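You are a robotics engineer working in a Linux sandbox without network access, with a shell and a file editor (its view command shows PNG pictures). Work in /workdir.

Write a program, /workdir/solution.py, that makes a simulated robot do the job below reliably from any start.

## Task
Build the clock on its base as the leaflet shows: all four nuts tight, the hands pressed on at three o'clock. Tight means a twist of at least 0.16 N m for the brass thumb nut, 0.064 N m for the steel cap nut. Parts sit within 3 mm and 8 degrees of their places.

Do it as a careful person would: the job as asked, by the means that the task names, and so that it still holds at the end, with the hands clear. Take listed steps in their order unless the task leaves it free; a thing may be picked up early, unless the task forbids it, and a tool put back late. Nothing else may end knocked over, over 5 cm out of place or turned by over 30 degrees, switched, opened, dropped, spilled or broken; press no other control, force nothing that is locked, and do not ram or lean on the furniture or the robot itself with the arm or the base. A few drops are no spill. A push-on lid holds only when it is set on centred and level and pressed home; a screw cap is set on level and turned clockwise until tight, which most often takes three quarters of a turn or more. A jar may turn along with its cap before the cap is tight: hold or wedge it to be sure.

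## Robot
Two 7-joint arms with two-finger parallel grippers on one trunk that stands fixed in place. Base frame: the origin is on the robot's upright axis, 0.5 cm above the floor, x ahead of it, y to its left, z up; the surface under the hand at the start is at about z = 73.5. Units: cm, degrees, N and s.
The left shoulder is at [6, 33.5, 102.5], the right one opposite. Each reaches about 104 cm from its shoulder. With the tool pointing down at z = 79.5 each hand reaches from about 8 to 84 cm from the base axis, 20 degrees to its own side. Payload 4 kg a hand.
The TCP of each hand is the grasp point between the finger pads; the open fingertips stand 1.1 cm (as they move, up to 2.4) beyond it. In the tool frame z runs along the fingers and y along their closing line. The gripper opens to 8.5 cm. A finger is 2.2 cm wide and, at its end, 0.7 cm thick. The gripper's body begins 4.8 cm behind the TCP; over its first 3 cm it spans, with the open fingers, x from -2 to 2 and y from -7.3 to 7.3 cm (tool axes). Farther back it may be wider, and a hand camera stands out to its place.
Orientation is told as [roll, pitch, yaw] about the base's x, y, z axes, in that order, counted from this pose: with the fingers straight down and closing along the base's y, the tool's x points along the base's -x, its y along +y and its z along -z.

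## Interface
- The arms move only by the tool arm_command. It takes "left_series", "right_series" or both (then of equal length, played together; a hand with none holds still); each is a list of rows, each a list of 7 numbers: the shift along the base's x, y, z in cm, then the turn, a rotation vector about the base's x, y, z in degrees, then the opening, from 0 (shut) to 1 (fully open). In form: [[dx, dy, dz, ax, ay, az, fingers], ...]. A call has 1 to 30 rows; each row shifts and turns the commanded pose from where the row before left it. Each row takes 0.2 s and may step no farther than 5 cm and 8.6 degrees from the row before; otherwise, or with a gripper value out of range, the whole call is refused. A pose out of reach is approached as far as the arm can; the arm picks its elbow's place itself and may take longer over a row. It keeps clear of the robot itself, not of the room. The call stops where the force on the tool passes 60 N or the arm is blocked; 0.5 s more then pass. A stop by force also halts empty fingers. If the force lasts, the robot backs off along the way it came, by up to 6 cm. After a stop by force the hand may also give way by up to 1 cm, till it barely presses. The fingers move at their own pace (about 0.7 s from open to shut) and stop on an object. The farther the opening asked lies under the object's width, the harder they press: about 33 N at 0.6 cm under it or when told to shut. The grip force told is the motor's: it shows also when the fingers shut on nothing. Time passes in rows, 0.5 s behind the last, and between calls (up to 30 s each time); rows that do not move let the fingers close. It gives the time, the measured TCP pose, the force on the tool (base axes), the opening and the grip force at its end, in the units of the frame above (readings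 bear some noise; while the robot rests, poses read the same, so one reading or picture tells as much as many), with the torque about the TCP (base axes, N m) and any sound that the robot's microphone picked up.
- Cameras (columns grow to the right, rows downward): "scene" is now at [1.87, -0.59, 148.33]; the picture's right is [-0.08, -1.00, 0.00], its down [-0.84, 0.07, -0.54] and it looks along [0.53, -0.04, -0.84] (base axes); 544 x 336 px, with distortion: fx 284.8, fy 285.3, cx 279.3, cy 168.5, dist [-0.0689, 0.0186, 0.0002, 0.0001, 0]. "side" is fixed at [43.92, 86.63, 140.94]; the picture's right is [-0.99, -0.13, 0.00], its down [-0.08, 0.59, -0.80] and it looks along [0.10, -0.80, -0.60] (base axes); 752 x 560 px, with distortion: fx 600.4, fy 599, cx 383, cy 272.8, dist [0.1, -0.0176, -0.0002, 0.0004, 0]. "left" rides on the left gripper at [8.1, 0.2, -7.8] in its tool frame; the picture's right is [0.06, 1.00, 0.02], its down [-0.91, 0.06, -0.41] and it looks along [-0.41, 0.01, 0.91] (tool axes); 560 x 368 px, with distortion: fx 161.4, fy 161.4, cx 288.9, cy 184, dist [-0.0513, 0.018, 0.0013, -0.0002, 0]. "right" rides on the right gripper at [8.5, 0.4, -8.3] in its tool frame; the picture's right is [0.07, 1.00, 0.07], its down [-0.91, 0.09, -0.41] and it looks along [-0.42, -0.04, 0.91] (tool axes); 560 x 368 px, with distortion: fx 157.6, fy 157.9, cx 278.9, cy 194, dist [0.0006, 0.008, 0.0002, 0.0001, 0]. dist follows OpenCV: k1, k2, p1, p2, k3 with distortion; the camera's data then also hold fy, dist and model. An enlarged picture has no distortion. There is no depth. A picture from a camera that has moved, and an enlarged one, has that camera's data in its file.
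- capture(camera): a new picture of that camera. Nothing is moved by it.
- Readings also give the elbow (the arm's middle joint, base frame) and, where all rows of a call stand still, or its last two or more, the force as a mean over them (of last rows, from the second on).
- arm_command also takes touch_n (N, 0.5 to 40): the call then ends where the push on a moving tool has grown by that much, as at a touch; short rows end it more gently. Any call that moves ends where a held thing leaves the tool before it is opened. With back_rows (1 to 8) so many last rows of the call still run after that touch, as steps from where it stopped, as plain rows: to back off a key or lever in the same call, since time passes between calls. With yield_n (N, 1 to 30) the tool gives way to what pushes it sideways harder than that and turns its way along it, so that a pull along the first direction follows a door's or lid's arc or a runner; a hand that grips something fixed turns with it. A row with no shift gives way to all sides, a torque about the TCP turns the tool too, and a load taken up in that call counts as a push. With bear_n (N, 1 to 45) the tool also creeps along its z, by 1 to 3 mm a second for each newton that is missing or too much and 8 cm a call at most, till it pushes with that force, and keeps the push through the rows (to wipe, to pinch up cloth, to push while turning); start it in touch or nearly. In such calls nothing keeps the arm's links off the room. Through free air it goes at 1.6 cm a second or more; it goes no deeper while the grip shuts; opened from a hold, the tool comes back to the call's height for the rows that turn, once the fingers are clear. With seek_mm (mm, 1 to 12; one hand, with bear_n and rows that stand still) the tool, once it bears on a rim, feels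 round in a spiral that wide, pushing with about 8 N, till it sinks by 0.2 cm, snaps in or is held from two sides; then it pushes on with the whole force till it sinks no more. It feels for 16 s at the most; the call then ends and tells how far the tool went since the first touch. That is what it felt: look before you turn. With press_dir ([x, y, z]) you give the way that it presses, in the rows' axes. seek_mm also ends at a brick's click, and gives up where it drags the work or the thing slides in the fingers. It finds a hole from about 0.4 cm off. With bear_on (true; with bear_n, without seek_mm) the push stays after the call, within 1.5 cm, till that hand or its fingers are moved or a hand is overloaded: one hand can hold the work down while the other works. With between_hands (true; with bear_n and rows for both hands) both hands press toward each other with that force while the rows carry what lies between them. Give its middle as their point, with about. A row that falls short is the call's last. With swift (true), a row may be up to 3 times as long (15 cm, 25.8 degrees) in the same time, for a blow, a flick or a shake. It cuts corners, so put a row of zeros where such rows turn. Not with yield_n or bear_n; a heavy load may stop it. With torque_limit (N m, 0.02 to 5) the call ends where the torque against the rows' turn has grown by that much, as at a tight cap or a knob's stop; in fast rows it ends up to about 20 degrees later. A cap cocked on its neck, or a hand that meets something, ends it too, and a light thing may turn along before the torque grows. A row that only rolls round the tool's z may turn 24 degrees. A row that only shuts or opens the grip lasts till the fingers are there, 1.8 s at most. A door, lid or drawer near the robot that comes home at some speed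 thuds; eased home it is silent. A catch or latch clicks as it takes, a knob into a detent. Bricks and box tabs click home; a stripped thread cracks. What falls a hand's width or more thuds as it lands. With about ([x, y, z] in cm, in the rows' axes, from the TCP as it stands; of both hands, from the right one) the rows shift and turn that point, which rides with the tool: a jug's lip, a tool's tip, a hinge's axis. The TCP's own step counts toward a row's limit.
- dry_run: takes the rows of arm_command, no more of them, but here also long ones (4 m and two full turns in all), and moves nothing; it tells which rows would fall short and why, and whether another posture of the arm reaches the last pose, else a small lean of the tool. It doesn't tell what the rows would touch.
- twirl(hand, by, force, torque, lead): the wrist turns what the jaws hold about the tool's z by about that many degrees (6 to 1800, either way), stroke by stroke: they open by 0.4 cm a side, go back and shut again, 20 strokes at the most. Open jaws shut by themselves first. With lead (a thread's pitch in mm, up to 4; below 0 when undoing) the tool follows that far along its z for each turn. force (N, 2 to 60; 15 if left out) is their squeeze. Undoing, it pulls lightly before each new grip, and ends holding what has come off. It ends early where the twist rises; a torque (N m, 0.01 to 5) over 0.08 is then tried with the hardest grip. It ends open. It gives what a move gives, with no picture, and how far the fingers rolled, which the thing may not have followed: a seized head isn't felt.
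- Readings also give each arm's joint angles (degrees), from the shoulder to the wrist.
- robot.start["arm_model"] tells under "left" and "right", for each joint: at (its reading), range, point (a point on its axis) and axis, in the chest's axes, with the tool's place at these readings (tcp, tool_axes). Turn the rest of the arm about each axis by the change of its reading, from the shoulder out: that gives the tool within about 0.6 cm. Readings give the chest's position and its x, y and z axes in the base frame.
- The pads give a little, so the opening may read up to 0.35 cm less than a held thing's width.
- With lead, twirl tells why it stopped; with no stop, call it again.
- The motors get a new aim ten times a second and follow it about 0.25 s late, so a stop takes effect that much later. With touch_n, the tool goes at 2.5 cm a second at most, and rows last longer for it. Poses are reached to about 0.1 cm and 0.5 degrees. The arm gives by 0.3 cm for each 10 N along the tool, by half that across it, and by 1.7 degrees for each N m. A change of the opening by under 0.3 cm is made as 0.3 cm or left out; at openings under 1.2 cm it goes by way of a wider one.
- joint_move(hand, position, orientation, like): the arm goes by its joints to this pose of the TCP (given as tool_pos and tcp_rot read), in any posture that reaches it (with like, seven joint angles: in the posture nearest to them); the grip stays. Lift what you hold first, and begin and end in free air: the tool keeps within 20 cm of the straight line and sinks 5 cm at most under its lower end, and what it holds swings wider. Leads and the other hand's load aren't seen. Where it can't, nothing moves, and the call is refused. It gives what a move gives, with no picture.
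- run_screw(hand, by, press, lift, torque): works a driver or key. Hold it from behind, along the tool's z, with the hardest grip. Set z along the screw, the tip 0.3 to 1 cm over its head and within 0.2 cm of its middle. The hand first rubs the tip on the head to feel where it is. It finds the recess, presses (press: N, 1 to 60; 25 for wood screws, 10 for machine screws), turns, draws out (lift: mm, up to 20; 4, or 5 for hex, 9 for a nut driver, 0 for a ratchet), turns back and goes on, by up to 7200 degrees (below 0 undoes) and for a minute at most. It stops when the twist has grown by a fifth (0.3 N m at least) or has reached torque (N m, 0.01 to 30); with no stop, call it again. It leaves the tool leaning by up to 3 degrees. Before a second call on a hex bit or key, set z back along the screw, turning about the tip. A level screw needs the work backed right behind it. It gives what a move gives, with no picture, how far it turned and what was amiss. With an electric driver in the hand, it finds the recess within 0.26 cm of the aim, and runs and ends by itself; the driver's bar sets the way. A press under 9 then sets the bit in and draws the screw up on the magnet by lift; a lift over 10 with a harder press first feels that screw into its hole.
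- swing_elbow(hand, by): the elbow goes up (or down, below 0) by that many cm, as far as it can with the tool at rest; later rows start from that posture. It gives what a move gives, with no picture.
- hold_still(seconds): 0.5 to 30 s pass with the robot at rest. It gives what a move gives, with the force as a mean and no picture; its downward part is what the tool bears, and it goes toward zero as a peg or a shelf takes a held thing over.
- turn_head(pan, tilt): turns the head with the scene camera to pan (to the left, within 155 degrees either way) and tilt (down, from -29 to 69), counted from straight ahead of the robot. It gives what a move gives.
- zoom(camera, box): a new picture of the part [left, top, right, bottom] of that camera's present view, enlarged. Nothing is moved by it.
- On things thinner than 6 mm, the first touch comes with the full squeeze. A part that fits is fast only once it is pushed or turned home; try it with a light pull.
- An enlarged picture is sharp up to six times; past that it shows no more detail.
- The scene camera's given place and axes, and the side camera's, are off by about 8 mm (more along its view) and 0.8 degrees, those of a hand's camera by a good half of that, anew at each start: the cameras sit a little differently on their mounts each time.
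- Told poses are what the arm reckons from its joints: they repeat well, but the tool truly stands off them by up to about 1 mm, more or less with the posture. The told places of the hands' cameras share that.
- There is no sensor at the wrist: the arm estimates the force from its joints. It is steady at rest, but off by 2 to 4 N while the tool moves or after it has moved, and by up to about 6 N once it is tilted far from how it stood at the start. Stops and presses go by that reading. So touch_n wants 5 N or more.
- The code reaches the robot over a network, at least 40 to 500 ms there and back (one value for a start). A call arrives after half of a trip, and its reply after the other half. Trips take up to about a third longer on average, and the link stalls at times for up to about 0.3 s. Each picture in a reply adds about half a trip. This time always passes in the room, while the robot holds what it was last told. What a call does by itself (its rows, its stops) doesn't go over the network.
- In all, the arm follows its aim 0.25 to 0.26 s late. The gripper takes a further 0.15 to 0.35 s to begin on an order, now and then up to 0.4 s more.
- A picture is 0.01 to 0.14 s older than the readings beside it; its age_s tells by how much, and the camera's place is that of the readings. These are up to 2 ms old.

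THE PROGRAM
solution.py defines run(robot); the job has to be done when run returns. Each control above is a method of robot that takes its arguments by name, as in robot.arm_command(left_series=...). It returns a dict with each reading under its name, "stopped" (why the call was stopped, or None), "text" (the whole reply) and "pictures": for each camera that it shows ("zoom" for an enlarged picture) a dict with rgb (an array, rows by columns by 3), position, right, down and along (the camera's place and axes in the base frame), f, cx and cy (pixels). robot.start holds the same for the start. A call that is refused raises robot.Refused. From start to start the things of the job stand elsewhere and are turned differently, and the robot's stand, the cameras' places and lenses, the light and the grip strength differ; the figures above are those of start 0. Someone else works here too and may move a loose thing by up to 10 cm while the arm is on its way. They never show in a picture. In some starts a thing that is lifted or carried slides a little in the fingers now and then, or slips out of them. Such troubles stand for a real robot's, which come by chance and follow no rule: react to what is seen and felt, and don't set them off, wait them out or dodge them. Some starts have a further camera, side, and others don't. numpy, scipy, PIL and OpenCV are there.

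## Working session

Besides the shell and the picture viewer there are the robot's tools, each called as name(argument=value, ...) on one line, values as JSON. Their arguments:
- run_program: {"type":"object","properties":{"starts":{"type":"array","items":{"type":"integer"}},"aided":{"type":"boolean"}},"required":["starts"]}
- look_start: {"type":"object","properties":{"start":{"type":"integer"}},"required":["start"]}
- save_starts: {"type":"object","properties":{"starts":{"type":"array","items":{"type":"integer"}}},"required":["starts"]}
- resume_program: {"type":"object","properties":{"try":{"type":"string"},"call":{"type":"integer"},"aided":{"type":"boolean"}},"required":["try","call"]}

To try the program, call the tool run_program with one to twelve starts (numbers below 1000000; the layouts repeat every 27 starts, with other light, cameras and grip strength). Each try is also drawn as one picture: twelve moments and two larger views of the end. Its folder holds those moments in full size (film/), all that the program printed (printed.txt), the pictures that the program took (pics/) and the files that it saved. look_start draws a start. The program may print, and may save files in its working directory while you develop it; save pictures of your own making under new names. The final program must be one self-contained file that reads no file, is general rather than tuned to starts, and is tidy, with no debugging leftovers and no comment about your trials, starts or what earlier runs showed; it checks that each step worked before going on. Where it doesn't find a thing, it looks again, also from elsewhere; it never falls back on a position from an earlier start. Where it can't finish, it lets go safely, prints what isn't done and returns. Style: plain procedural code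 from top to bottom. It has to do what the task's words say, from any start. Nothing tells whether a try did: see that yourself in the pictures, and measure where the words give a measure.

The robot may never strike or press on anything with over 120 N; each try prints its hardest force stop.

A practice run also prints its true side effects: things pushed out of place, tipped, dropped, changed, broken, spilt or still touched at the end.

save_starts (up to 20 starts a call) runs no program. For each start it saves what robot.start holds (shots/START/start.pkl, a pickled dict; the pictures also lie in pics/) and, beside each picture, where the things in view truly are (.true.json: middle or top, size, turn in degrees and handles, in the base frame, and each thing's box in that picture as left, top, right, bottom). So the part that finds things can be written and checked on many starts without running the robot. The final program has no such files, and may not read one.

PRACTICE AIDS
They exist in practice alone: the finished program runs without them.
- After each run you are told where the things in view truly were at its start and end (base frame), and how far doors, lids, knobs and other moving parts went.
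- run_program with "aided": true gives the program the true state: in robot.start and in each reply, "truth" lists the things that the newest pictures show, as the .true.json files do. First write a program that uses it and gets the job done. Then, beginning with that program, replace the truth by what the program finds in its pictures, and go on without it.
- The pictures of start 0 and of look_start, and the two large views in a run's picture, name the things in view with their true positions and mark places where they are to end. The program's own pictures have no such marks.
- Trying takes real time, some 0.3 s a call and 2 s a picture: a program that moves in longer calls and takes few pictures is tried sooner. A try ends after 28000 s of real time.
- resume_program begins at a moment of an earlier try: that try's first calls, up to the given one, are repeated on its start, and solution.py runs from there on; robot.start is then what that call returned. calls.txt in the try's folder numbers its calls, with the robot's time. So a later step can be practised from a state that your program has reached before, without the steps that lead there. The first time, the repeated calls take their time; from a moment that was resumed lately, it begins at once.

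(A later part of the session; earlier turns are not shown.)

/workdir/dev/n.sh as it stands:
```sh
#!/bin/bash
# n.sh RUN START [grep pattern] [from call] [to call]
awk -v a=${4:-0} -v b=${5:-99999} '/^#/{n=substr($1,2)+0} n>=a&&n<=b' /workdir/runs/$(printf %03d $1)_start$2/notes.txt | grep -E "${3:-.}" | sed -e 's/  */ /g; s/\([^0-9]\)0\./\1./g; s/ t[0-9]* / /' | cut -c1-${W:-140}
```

```bash
cd /workdir && cat > solution.py <<'E'
def run(robot):
    r = robot.start
    print('\n'.join(l for l in r['text'].splitlines() if not l.startswith(('left','chest','right_j','right_e')))[:1200])
    raise SystemExit
E
cat src/45_planning.py; cat src/15_room.py
```

```text
# ---------------------------------------------------------------- choosing a hand and a hold

def holds(kind):
    """Ways to hold a part from above, as (cost, tool pose in the part's frame)."""
    height, width, depth = GRIPS[kind]
    places = [(0.0, (0, 0, 0), 0)]
    if kind == 'bridge':
        places = [(0.5 * abs(x) + 12 * z, (x, 0, z), heading)
                  for z in (0, 0.38) for x in (0, -2.5, 2.5, -4, 4) for heading in (0, 180)]
    elif kind == 'dial':
        places = [(0.0, 6.58 * about_z(a)[:, 0], a + b) for a in range(0, 360, 10) for b in (-90, 90)]
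    elif kind in POINTERS:
        places = [(0.0, (0, 0, 0), flat) for flat in np.arange(22.5, 360, 45)]
    slants = [(0, 0, 0), (0, 0.45, 0.6), (12, 0.3, 0.8), (22, 0.55, 1.3), (32, 0.7, 2), (37, 0.7, 2.6), (42, 0.7, 3.2),
              (48, 0.7, 4.5)] + [(12, -0.15, 0.8), (22, 0.1, 1.3), (32, 0.25, 2)] * (kind == 'anchor')
    for tilt, aside, cost in slants:
        for extra, place, heading in places:
            axes = tool_axes(heading, tilt)
            touch = place + UP * (height - depth + (1.1 - aside) * np.sin(np.radians(tilt)))
            yield cost + extra, (touch - axes @ [-aside, 0, fingertip(width)], axes)


def side_holds(kind):
    """Ways to hold a fallen part, across its axis or along it, as (cost, tool pose in the part's frame, width)."""
    point, width = SIDE_GRIPS[kind]
    height = GRIPS[kind][0]
    headings = range(0, 360, 90 if kind in HANDS else 180 if kind in POINTERS else 360)
    frames = [(point, about_z(heading), width) for heading in headings]
    if kind in (*HANDS, *TWIST):
        frames += [(UP * height / 2, rodrigues([side * np.pi / 2, 0, 0]), height) for side in (1, -1)]
    for (point, frame, width), tilt in product(frames, range(-170, 181, 10)):
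        axes = frame @ tool_axes(0, tilt)
        for aside, bite, cost in ((0, 1.1, 0), (0.3, 0.6, 0.3), (0.8, 0.5, 1), (0.8, 0.33, 2)):
            for side in (1, -1) if aside else (1,):
                hold = point - axes @ [side * aside, 0, fingertip(width) - bite], axes
                if room(bulk(kind, (np.zeros(3), LEVEL)), hold, width + 0.9) > 0.08:
                    yield 1 + cost, hold, width


def like_poses(kind, pose):
    """The poses in which a part looks the same as in this one."""
    step = 180 if kind == 'bridge' else 360 if kind == 'dial' or kind in POINTERS else 10
    return [(pose[0], pose[1] @ about_z(turn)) for turn in range(0, 360, step)]


def nearest_like(kind, pose, axes):
    """The pose, turned as near to these axes as the part's symmetry allows."""
    likes = like_poses(kind, pose)
    if len(likes) > 2:
        return pose[0], pose[1] @ about_z(bearing(axes[:, 0] @ pose[1]))
    return max(likes, key=lambda like: like[1][:, 0] @ axes[:, 0])


def load_of(kind, hold):
    return np.vstack([bulk(kind, inverse(hold))[::3], inverse(hold)[0]])


def reach_cost(job, hand, pose, load):
    return (strain(hand, *pose) + strain(hand, *aloft(job, pose, load))) / 2 + 0.001 * abs(posture(hand, *pose)[0][6])


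def cramp(job, around, pose, opening):
    """The cost of having the gripper at this pose, for its nearness to the table and the things on it."""
    cost = crowding(headroom(pose, opening, job.base[0][2]) + 0.02)
    if cost == np.inf:
        return cost
    return max(cost / 2, crowding(room(around, pose, opening))) + min(2.0, crowding(room(job.clutter, pose, opening)))


def ways_to_take(job, hand, kind, pose, hold, width, around):
    """Gives (cost, tool pose, opening) for each way to take the part from this pose."""
    load = load_of(kind, hold)
    for at in (chain(like, hold) for like in like_poses(kind, pose)):
        cost = reach_cost(job, hand, at, load) + 3 * abs(at[1][2, 1]) if at[1][2, 2] < -0.4 else np.inf
        for extra, play in ((0, 1.4), (0.5, 0.6)) if cost < np.inf else ():
            opening = min(width + play, WIDEST)
            yield cost + extra + cramp(job, around, at, opening), at, opening


def leaning(pose, hold, deg):
    """The part's pose leant toward one of the fingers that hold it."""
    return pose[0], pose[1] @ rodrigues(np.radians(deg) * np.cross(UP, hold[1][:, 1]))


def ways_to_put(job, hand, kind, pose, hold, around, fall):
    """Gives (cost, tool pose, (drop, lean)) for each way to put the part there, letting go up to `fall` cm early."""
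    load = load_of(kind, hold)
    for like, lean in product(like_poses(kind, pose), LEANS.get(kind, [0])):
        at = chain(leaning(like, hold, lean), hold)
        cost = reach_cost(job, hand, at, load) + 0.6 * abs(lean)
        for drop in (0, 0.7, 1.4, 2.1) if cost < np.inf else ():
            if abs(lean) / 20 <= drop <= fall:
                gap = room(around, shifted(at, UP * drop), GRIPS[kind][1] + 0.5)
                yield cost + drop + crowding(gap), at, (drop, lean)


def cheapest(ways):
    return min(ways, key=lambda way: way[0], default=(np.inf, None, None))


def plan(job, part, source, step):
    """The best way for one hand to bring a part from a pose to its pin."""
    kind, width = part.kind, GRIPS[part.kind][1]
    around, target = obstacles(job, part), chain(job.base, seat_of(step))
    best = SimpleNamespace(cost=np.inf, part=part)
    for cost, hold in holds(kind) if lean_of(source[1]) < 70 else ():
        for hand in job.hands if cost < best.cost else ():
            put_cost, put, manner = cheapest(ways_to_put(job, hand, kind, target, hold, around, step.fall))
            if cost + put_cost < best.cost:
                take_cost, take, opening = cheapest(ways_to_take(job, hand, kind, source, hold, width, around))
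                if cost + put_cost + take_cost < best.cost:
                    best = SimpleNamespace(cost=cost + put_cost + take_cost, part=part, hand=hand, hold=hold,
                                           width=width, take=take, opening=opening, put=put, rest=None)
                    best.drop, best.lean = manner
    return best


def rests(kind, hold, width):
    """Gives (cost, tilt, height) for each tool pose at which the held part meets the table; upright is cheapest."""
    points = bulk(kind, inverse(hold))
    for tilt in range(-44, 65, 2):
        axes = tool_axes(0, tilt)
        heights = points @ axes[2]
        cost = (lean_of(axes @ hold[1].T) / 25) ** 2 + 2 * (heights.mean() - heights.min())
        yield cost + crowding(headroom((-UP * heights.min(), axes), width, 0) + 0.02) / 2, tilt, -heights.min()


def ways_to_set_down(job, part, hand, hold, width):
    """Tool poses that leave the part on bare ground and as upright as can be, the best first."""
    around, load = obstacles(job, part), load_of(part.kind, hold)
    extent = cdist(load, inverse(hold)[0][None]).max()
    space = cdist(job.bare[:, :2], np.vstack([around[::3], job.clutter[::3]])[:, :2]).min(1) - extent
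    awkward = (0.1 * abs(norm((job.bare - SHOULDER[hand])[:, :2], axis=1) - 48) + 0.04 * abs(job.bare[:, 1])
               - 0.4 * np.minimum(space, 6) + 50 * np.maximum(1.5 - space, 0))
    ways = []
    for (cost, tilt, height), k in product(sorted(rests(part.kind, hold, width))[:7:3], np.argsort(awkward)[:40:4]):
        for heading in range(-150, 151, 30) if cost < np.inf else ():
            axes = tool_axes(azimuth(hand, job.bare[k]) + heading, tilt)
            at = job.bare[k] + UP * height - axes @ inverse(hold)[0] * [1, 1, 0], axes
            effort = cost + awkward[k] + reach_cost(job, hand, at, load)
            if effort < np.inf:
                ways.append((effort + cramp(job, around, at, min(width + 1, WIDEST)), at))
    return sorted((way for way in ways if way[0] < np.inf), key=lambda way: way[0])


def relay(job, part, step, limit):
    """A way to move the part to bare ground so that it is more upright, or can be fitted at a cost under the limit."""
    kind, around, takes = part.kind, obstacles(job, part), []
    options = [(*option, GRIPS[kind][1]) for option in holds(kind)]
    options += list(side_holds(kind)) if lean_of(part.pose[1]) > 25 and kind in SIDE_GRIPS else []
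    for (cost, hold, width), hand in product(options, job.hands):
        take_cost, take, opening = cheapest(ways_to_take(job, hand, kind, part.pose, hold, width, around))
        if take_cost < np.inf:
            takes.append(SimpleNamespace(cost=cost + take_cost + min(rests(kind, hold, width))[0], part=part,
                                         hand=hand, hold=hold, width=width, take=take, opening=opening, put=None))
    for way in sorted(takes, key=lambda way: way.cost)[:12]:
        for _, way.rest in ways_to_set_down(job, part, way.hand, way.hold, way.width)[:60:3]:
            after = chain(way.rest, inverse(way.hold))
            if lean_of(part.pose[1]) > 15 or plan(job, part, upright(after), step).cost < limit:
                return way
    return None


# ---------------------------------------------------------------- keeping clear

def fingertip(opening):
    """How far the fingertips stand beyond the TCP."""
    return np.sqrt(5.715 ** 2 - (opening / 2 - 0.55) ** 2) - 3.265


@lru_cache
def gripper_solids(opening):
    """Corners of convex solids that cover the gripper's +y half: pad, two links, palm, body and camera."""
    gap, tip = opening / 2 - 0.05, fingertip(opening) + 0.05
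    sections = [
        (-1.15, 1.15, [(gap, tip), (gap + 0.8, tip), (gap + 1.45, tip - 0.6), (gap + 1.45, tip - 4), (gap, tip - 4)]),
        (-1.8, 1.8, [(gap, tip - 3.6), (gap + 3.1, tip - 4.4), (6.5 + gap / 3.5, -6.5 - gap / 2), (gap, tip - 5.2)]),
        (-2, 2, [(gap, tip - 4.3), (gap + 1.4, tip - 4.3), (2, -7.5), (0.6, -7.5)]),
        (-2, 2, [(-1, -4.8), (2.2, -4.8), (4.2, -8), (-1, -8)]),
        (-5.5, 4, [(-4, -8), (4.2, -8), (4.2, -WRIST), (-4, -WRIST)]),
        (4, 10.5, [(-4, -7.5), (4.5, -7.5), (4.5, -14), (-4, -14)])]
    return [np.array([(x, y, z) for y, z in corners for x in ends]) for *ends, corners in sections]


CAUTION = (1, 2, 2, 2, 4, 4)


@lru_cache
def gripper_faces(opening):
    """The planes of these solids, scaled so that those farther from the fingertips ask for more room."""
    return [np.unique(ConvexHull(corners).equations.round(4), axis=0) / scale
            for corners, scale in zip(gripper_solids(opening), CAUTION)]


def room(points, pose, opening):
    """How far the gripper at this pose keeps from the points."""
    local = placed(inverse(pose), points)
    local[:, 1] = abs(local[:, 1])
    local = local[(local[:, 1] < 10) & (abs(local[:, 0] - 2.5) < 12)]
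    return min((faces[:, :3] @ local.T + faces[:, 3:]).max(0).min(initial=1.0) for faces in gripper_faces(opening))


def headroom(pose, opening, level):
    """How far the gripper at this pose keeps above a level."""
    slope = pose[1][2] * [1, 0, 1] - abs(pose[1][2]) * [0, 1, 0]
    return min(((corners @ slope).min() + pose[0][2] - level) / scale
               for corners, scale in zip(gripper_solids(opening), CAUTION))


def crowding(gap):
    return np.inf if gap < 0.08 else 4 * max(0.0, 0.6 - gap) ** 2


def bulk(kind, pose):
    form = FALLEN.get(kind, SHAPES[kind])
    return placed(pose, np.vstack([form.edges[::2, :3], form.patches[0][1]]))


def obstacles(job, without=None):
    """Points on the leaflet, the clock as built so far and the loose parts."""
    clock = [circle(r if z <= shoulder else 0.3, z, 6, (x, y))[:, :3] for x, y, tip, shoulder, r in PINS.values()
             for z in (shoulder - 1.5, *np.linspace(shoulder, tip, int(tip - shoulder) + 2))]
    clock += [grid(PLATE * UP, 14.5, 8.75, 1.25).reshape(-1, 3)] + [bulk(*fitted) for fitted in job.fitted]
    loose = [bulk(part.kind, part.pose) for part in job.loose if part is not without]
    return np.vstack([job.leaflet, placed(job.base, np.vstack(clock))] + loose)


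def aloft(job, pose, load=NO_LOAD):
    """The tool pose raised until the fingers and their load (points in the tool's axes) pass over the clock."""
    hang = max(2.7, -(load @ pose[1][2]).min())
    return shifted(pose, UP * max(0.0, job.base[0][2] + 14.2 + hang - pose[0][2]))


def drawn_in(hand, pose, by):
    away = (pose[0] - SHOULDER[hand]) * [1, 1, 0]
    return shifted(pose, -away / norm(away) * np.clip(norm(away) - 42, 0, by))


def route_trouble(job, hand, stations, load):
    """Above zero where the way through these poses is out of reach or comes near the leaflet."""
    trouble = 0.0
    for pose in (pose for a, b in zip(stations, stations[1:]) for pose in path(hand, a, b, 3)):
        gap = min(room(job.leaflet, pose, WIDEST), cdist(placed(pose, load), job.leaflet).min(initial=9) / 6)
        trouble += max(0.0, 0.6 - gap) + 0.3 * np.isinf(strain(hand, *pose))
    return trouble


def lowest_pass(job, pose, load, around):
    """The least height at which the laden tool passes well over what lies under this pose."""
    while True:
        lower_pose = shifted(pose, -UP)
        points = placed(lower_pose, load)
        near = around[abs(around - points.mean(0)).max(1) < 16]
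        gap = min(cdist(points, near).min(initial=9), points[:, 2].min() - job.base[0][2])
        if gap < 2.4 or room(near, lower_pose, 5.5) < 1:
            return pose[0][2]
        pose = lower_pose


def kept_low(job, hand, route, load, goal):
    """The route lowered so that the load stays near the table and rises only for what is in its way."""
    around = np.vstack([obstacles(job, job.way.part), job.clutter[::3] + 2 * UP])
    poses = [route[0]] + [pose for a, b in zip(route, route[1:]) for pose in path(hand, a, b, 2)]
    heights = maximum_filter1d([lowest_pass(job, pose, load, around) for pose in poses], 5)
    heights = np.maximum(heights, min(tool(job, hand)[0][2], goal[0][2]))
    return [(np.append(p[:2], z), axes)
            for (p, axes), z in zip(poses + poses[-1:], [*heights, max(heights[-1], goal[0][2])])]


def straighten(job, hand, load=NO_LOAD):
    """Takes the arm to its parking place in the usual posture, from which it strays as it works."""
    for goal in (aloft(job, tool(job, hand), load), *(turned(park_pose(job, hand), deg) for deg in (0, 60, -60))):
        move(job, hand, goal)
        if joint_move(job, hand, *park_pose(job, hand)):
            return


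def route_to(job, hand, goal, load):
    start, end = aloft(job, tool(job, hand), load), aloft(job, goal, load)
    routes = [[start, end]] + [[start, *(shifted(drawn_in(hand, pose, by), UP * rise) for pose in (start, end)), end]
                               for rise in (0, 14) for by in (8, 16, 26, 40)]
    if route_trouble(job, hand, routes[0], load) > 0:
        routes.sort(key=lambda route: route_trouble(job, hand, route, load))
    return routes[0] if load is NO_LOAD else kept_low(job, hand, routes[0], load, goal)


def travel(job, hand, goal, load=NO_LOAD):
    """Takes the tool up, and over to above the goal; the other hand makes way first. A load goes low and gently."""
    if job.at_work not in (None, hand):
        park(job)
    job.at_work, pace = hand, 4.5 if load is NO_LOAD else 2.1
    stopped = move(job, hand, *route_to(job, hand, goal, load), pace=pace)
    if stopped == 'out of reach' and strain(hand, *aloft(job, goal, load)) < np.inf:
        straighten(job, hand, load)
        move(job, hand, *route_to(job, hand, goal, load), pace=pace)


def park(job):
    hand = job.at_work
    if hand:
        travel(job, hand, park_pose(job, hand))
        if abs(job.reading[hand + '_joint angles'] - posture(hand, *park_pose(job, hand))[0]).max() > 30:
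            straighten(job, hand)
        job.at_work = None
```

resume_program(try="041_start356", call=1232, aided=true)

```text
start 356: the program ran to its end; ended at 1970 s after 0 calls; force stops 0; side effects: ck finial is still touched; picture: runs/043_start356/film.png
truly, at the start (base frame, cm): clock base middle [78.2, -9.7, 79.4], turned -112.0 degrees; spring barrel middle [61.7, 20.0, 74.1], turned -16.0 degrees; centre wheel middle [87.8, 18.7, 75.1], turned 13.0 degrees; copper third wheel middle [66.3, 31.5, 74.4], turned 170.0 degrees; steel escape wheel middle [58.1, 28.5, 74.3], turned -75.0 degrees; black anchor middle [54.0, -37.7, 73.9], turned 95.0 degrees; brass bridge middle [53.7, -8.9, 74.6], turned 81.0 degrees; clock bell middle [71.3, 19.1, 74.2], turned 69.0 degrees; small hour wheel middle [75.1, 36.6, 73.9], turned 176.0 degrees; dial ring middle [73.4, -36.2, 73.9], turned -85.0 degrees; brass thumb nut middle [55.2, -26.7, 73.7], turned -35.0 degrees; brass thumb nut middle [49.8, -28.1, 73.7], turned 106.0 degrees; brass thumb nut middle [60.5, -46.6, 73.7], turned -30.0 degrees; short hour hand middle [61.6, -38.2, 73.6], turned 84.0 degrees; long minute hand middle [46.1, -49.0, 73.6], turned 67.0 degrees; steel cap nut middle [55.1, 7.9, 73.8], turned -86.0 degrees
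truly, at the end (base frame, cm): clock base middle [77.9, -9.3, 79.4], turned -111.0 degrees; spring barrel middle [79.4, -5.2, 76.5], turned 12.0 degrees; centre wheel middle [77.9, -9.3, 77.5], turned 2.0 degrees; copper third wheel middle [76.6, -12.7, 78.8], turned -149.0 degrees; steel escape wheel middle [75.4, -15.8, 79.3], turned -65.0 degrees; brass bridge middle [77.8, -9.3, 81.0], turned 69.0 degrees; clock bell middle [86.3, -1.3, 78.7], turned 98.0 degrees; small hour wheel middle [77.9, -9.3, 82.0], turned 119.0 degrees; dial ring middle [77.9, -9.3, 81.7], turned -111.0 degrees; brass thumb nut middle [73.7, -20.4, 81.8], turned -54.0 degrees; brass thumb nut middle [82.0, 1.7, 81.8], turned 166.0 degrees; brass thumb nut middle [86.3, -1.3, 80.3], turned 54.0 degrees; short hour hand middle [77.1, -11.3, 83.3], turned -111.0 degrees; long minute hand middle [80.9, -10.5, 84.2], turned -111.0 degrees; steel cap nut middle [77.9, -9.4, 86.0], turned -99.0 degrees; clock leaflet middle [102.6, -11.5, 86.4], turned -114.0 degrees
time: 1969.5
right_tool_pos: [77.81, -9.46, 88.16]
right_tcp_rot: [0.3, 7.8, -164.4]
right_force: [-5.1, 6.6, 7.8]
right_mean force: [0.58, 1.18, 7.33]
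right_moment: [0.51, 0.14, 0.21]
right_opening: 1.8
right_grasp_force: 42.4
right hand out of reach, approached as far as the arm can: row 3 (row 3: joint 4 at its end (1 is at the shoulder); short by 0.0 cm and 0.0 degrees)
right joints allow a turn about the tool's z of: [170.0, -180.0]
the right tool went since the first touch: [-0.04, 0.39, -0.08]
head pan, tilt: [-7.1, 52.0]
```

```bash
cd /workdir && cp dev/final_041.py solution.py
```

```text
(no output)
```

```bash
cd /workdir && W=200 dev/n.sh 36 333 . | awk '/== cap nut/{f=1} f' | head -16; for r in runs/0[23]*_start*; do [ -f $r/notes.txt ] && awk '/== cap nut/{f=1} f' $r/notes.txt | grep -E "gate|first touch" | sed -e 's/  */ /g; s/\([^0-9]\)0\./\1./g; s/ t[0-9]* / /; s/^#[0-9]* //; s/.*touch: \(\[[^]]*\]\).*/\1/; s/gate . \([-.0-9]*\).*/\1/' | tr '\n' ' ' | awk '{if (NF>0) printf "%s | ", $0}'; done
```

```text
#978 == cap nut centre direct left .4 [-80. -. .] [-8.64 -. ] 1.8 3.2
#982 spot cap nut .68 off [ .03 .01 -.04] tilt 0
#986 inspect cap nut .73 off [ .02 .02 -. ] tilt 0 lean .0
#989 take cap nut [-.02 .11 -.01] 1.76 False
#991 in hand cap nut .58 [.1 .05 . ] lean .14 off [ . -.18 .1 ] tilt 0 1.76
#1000 locate 6 [.01 .01 .02] [-.03 -.01 .01] off [ .01 .01 -.03] tilt 0
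#1001 in hand cap nut .72 [-.35 -.02 .07] lean .28 off [-.19 -.04 -.12] tilt 2 1.76
#1004 in hand cap nut .68 [-.03 .01 . ] lean .2 off [-.26 .03 -.12] tilt 2 1.76
#1005 settle 1 .02 -.0
#1006 gate 0 -.19 [-4.5, -.5, 5.0]
#1008 in hand cap nut .74 [.1 . . ] lean .3 off [-.1 -.04 -.07] tilt 2 1.76
#1012 settle 4 .04 -.0
#1014 >> ['the left tool went since the first touch: [-.03, -.02, -.24]', 'stopped in row 3 (left hand): it sank and bears again, or is held from two sides; the commanded pose']
#1014 gate 1 -.49 [-.2, -.8, .9]
#1016 lowered .61 0 [.1, -.5, 1.0] 1.76
#1022 seated cap nut 2 .75 [ . -.03 .6 ] .0 true off [ .01 .01 -.58] tilt 0
-.37  | -.26 [.03, .01, -.01] -.28  | -.31  | -.26 [.11, .01, -.14] -.37  | -.44  | -.31  | -.26 [-.04, .01, -.01] -.27  | -.36  | -.39  | -.37  | -.41  | -.33  | -.38  | -.3  | -.35  | -.36  | -.29 [-.04, -.01, -.02] -.31  | -.4  | -.32  | -.32  | -.29 [-.12, -.1, .01] -.28  | -.39  | -.34  | -.4  | -.41  | -.38  | -.32  | -.33  | -.35  | -.33  | -.24 [.18, .03, -.24] -.48  | -.36  | -.4  | -.41  | -.37  | -.19 -.43  | -.27 [.09, -.04, -.11] -.37  | -.42  | -.28 [-.09, .08, .01] -.26  | -.35  | -.27 [.08, .05, -.01] -.28  | -.3 [-.04, -.02, -.01] -.32  | -.38  | -.38  | -.46  | -.34  | -.35  | -.31  | -.32  | -.35  | -.35  | -.31  | -.3  | -.38  | -.39  | -.35  | -.33  | -.37  | -.33  | -.39  | -.41  | -.21 [.02, -.04, .0] -.22 [.13, .03, .01] -.22  | -.36  | -.31  | -.33  | -.45  | -.29 [-.04, -.01, -.02] -.28  | -.34  | -.4  | -.27 [.03, .02, -.02] -.28  | -.38  | -.21 [.07, -.02, .01] -.22  | -.33  | -.19 [-.03, -.02, -.24] -.49  | -.39  | -.35  | -.35  | -.34  | -.41  | -.42  | -.37  | -.35  | -.39  | -.28 [-.1, -.09, .0] -.28  | -.22 [.12, -.04, -.12] -.59  | 
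```

```bash
cd /workdir && cat dev/lg.py dev/odd.py dev/final.py dev/ed.py
```

```text
import pickle,sys,glob,os,numpy as np
from PIL import Image, ImageDraw
def load(n): return pickle.load(open(glob.glob(f'/workdir/runs/{int(n):03d}_*/log.pkl')[0],'rb'))
def folder(run):
    a,_,b=str(run).partition('_'); return sorted(glob.glob(f'/workdir/runs/{int(a):03d}_start{b or "*"}'))[0]
class Pic(dict):
    def __missing__(s,k):
        if k=='rgb': return np.array(Image.open(s['file']).convert('RGB'))
        raise KeyError(k)
def calls(run):
    d=folder(run); L=pickle.load(open(d+'/log.pkl','rb')); files=sorted(glob.glob(d+'/pics/*.png'),key=lambda f:int(os.path.basename(f).split('_')[0]))
    need=[(i,c) for i,(n,k,r) in enumerate(L) if i and isinstance(r,dict) for c in r['pictures']]
    for (i,c),f in zip(need[::-1],files[::-1]):
        assert f.endswith(c+'.png'),(i,c,f)
        L[i][2]['pictures'][c]=Pic(L[i][2]['pictures'][c],file=f)
    for c in L[0][2]['pictures']: L[0][2]['pictures'][c]=Pic(L[0][2]['pictures'][c],file=f'{d}/pics/000_{c}.png')
    return L
def sheet(ims,out='/tmp/a.png',cols=3,scale=1,labels=None):
    ims=[Image.fromarray(i) for i in ims]
    if scale!=1: ims=[i.resize((int(i.width*scale),int(i.height*scale)),Image.LANCZOS) for i in ims]
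    w=max(i.width for i in ims);h=max(i.height for i in ims)
    M=Image.new('RGB',(w*min(cols,len(ims)),h*((len(ims)+cols-1)//cols)))
    for k,i in enumerate(ims):
        i=i.convert('RGB')
        if labels: ImageDraw.Draw(i).text((3,3),str(labels[k]),fill=(255,255,0))
        M.paste(i,((k%cols)*w,(k//cols)*h))
    M.save(out)
def pic(c): return next(iter(c[2]['pictures'].values()))
if __name__=='__main__':
    L=calls(sys.argv[1]); idx=[]
    for a in sys.argv[2].split(','):
        lo,_,hi=a.partition('-'); idx+=[i for i in range(int(lo),min(len(L),int(hi or lo)+1)) if isinstance(L[i][2],dict) and L[i][2]['pictures']]
    sheet([pic(L[i])['rgb'] for i in idx],'/tmp/a.png',int(sys.argv[3]) if len(sys.argv)>3 else 3,float(sys.argv[4]) if len(sys.argv)>4 else 1,idx)
# odd.py RUN : compact list of unusual events per start
import sys,glob,re
for f in sorted(glob.glob('/workdir/runs/%03d_*/notes.txt'%int(sys.argv[1]))):
    ev=[]; kind=''
    for l in open(f):
        m=re.match(r'#(\d+) t\d+ +(.*)',l)
        if not m:
            if 'Error' in l: ev.append(l.strip())
            continue
        n,s=m.groups(); w=s.split(); e=None
        if w[0]=='==':
            k=s[3:].split(' direct')[0].split(' RELAY')[0]
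            if 'RELAY' in s: e='RELAY'
            elif k==kind: e='again'
            kind=k
        elif w[0]=='>>':
            if 'left the tool' in s: e='SLIP'
            elif 'out of reach' in s: e='reach'
            elif 'thud' in s or 'crack' in s: e='THUD'
            elif 'first touch' in s: e='seek'
            elif 'force' in s or 'blocked' in s: e='FORCE'
        elif w[0] in('LOST','ROCK','PUSH','OUTDONE','REFUSED'): e=w[0]
        elif w[0]=='gate' and w[1]!='0': e='gate'+w[1]
        elif w[0]=='TIGHT' and 'False' in s: e=s
        elif w[0]=='examine': e='x'+re.search(r' (-?\d\.\d+)',s).group(1).lstrip('0')
        elif w[0]=='seated' and re.search(r' 5 0\.',s): e='look2'
        elif w[0]=='settle' and int(w[1])>6 and float(w[2])>.1: e='settle'+w[2]
        if e: ev.append((kind,n,e))
    out=''; last=None
    for x in ev:
        if isinstance(x,str): out+=' '+x; continue
        out+=(f' | {x[0]} #{x[1]}' if x[0]!=last else '')+' '+x[2]; last=x[0]
    print(f.split('start')[1].split('/')[0],out)
# builds the tidy solution.py and checks it
import glob,re,ast,collections
s=''.join(open(f).read() for f in sorted(glob.glob('/workdir/src/*.py')))
s=''.join(l for l in s.splitlines(True) if not l.lstrip().startswith('note(')).rstrip()+'\n'
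t=ast.parse(s)
for i,l in enumerate(s.splitlines(),1):
    if len(l)>120 or l!=l.rstrip(): print('line',i,len(l))
uses=collections.Counter(n.id for n in ast.walk(t) if isinstance(n,ast.Name) and isinstance(n.ctx,ast.Load))
for n in t.body:
    names=[n.name] if isinstance(n,(ast.FunctionDef,ast.ClassDef)) else [a.asname or a.name for a in n.names] if isinstance(n,(ast.Import,ast.ImportFrom)) else [x.id for x in ast.walk(n) if isinstance(x,ast.Name) and isinstance(x.ctx,ast.Store)]
    for x in names:
        if not uses[x] and x not in('run','_'): print('unused',x)
    if isinstance(n,ast.FunctionDef):
        ld={x.id for x in ast.walk(n) if isinstance(x,ast.Name) and isinstance(x.ctx,ast.Load)}
        st={x.id for x in ast.walk(n) if isinstance(x,ast.Name) and isinstance(x.ctx,ast.Store)}|{a.arg for a in n.args.args}
        for x in st-ld-{'_'}: print('unused local',n.name,x)
assert 'truth' not in s and 'note(' not in s
open('/workdir/solution.py','w').write(s); print(len(s.splitlines()),'lines')
def sub(f,*pairs):
    f='/workdir/'+(f if '/' in f else __import__('glob').glob('src/'+f+'*',root_dir='/workdir')[0]); s=open(f).read()
    for a,b in zip(pairs[::2],pairs[1::2]):
        if isinstance(a,tuple):
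            i=s.index(a[0]); j=s.index(a[1],i+1) if a[1] else len(s); s=s[:i]+b+s[j:]
        else:
            assert s.count(a)==1,(f,s.count(a),a); s=s.replace(a,b)
    open(f,'w').write(s)
```

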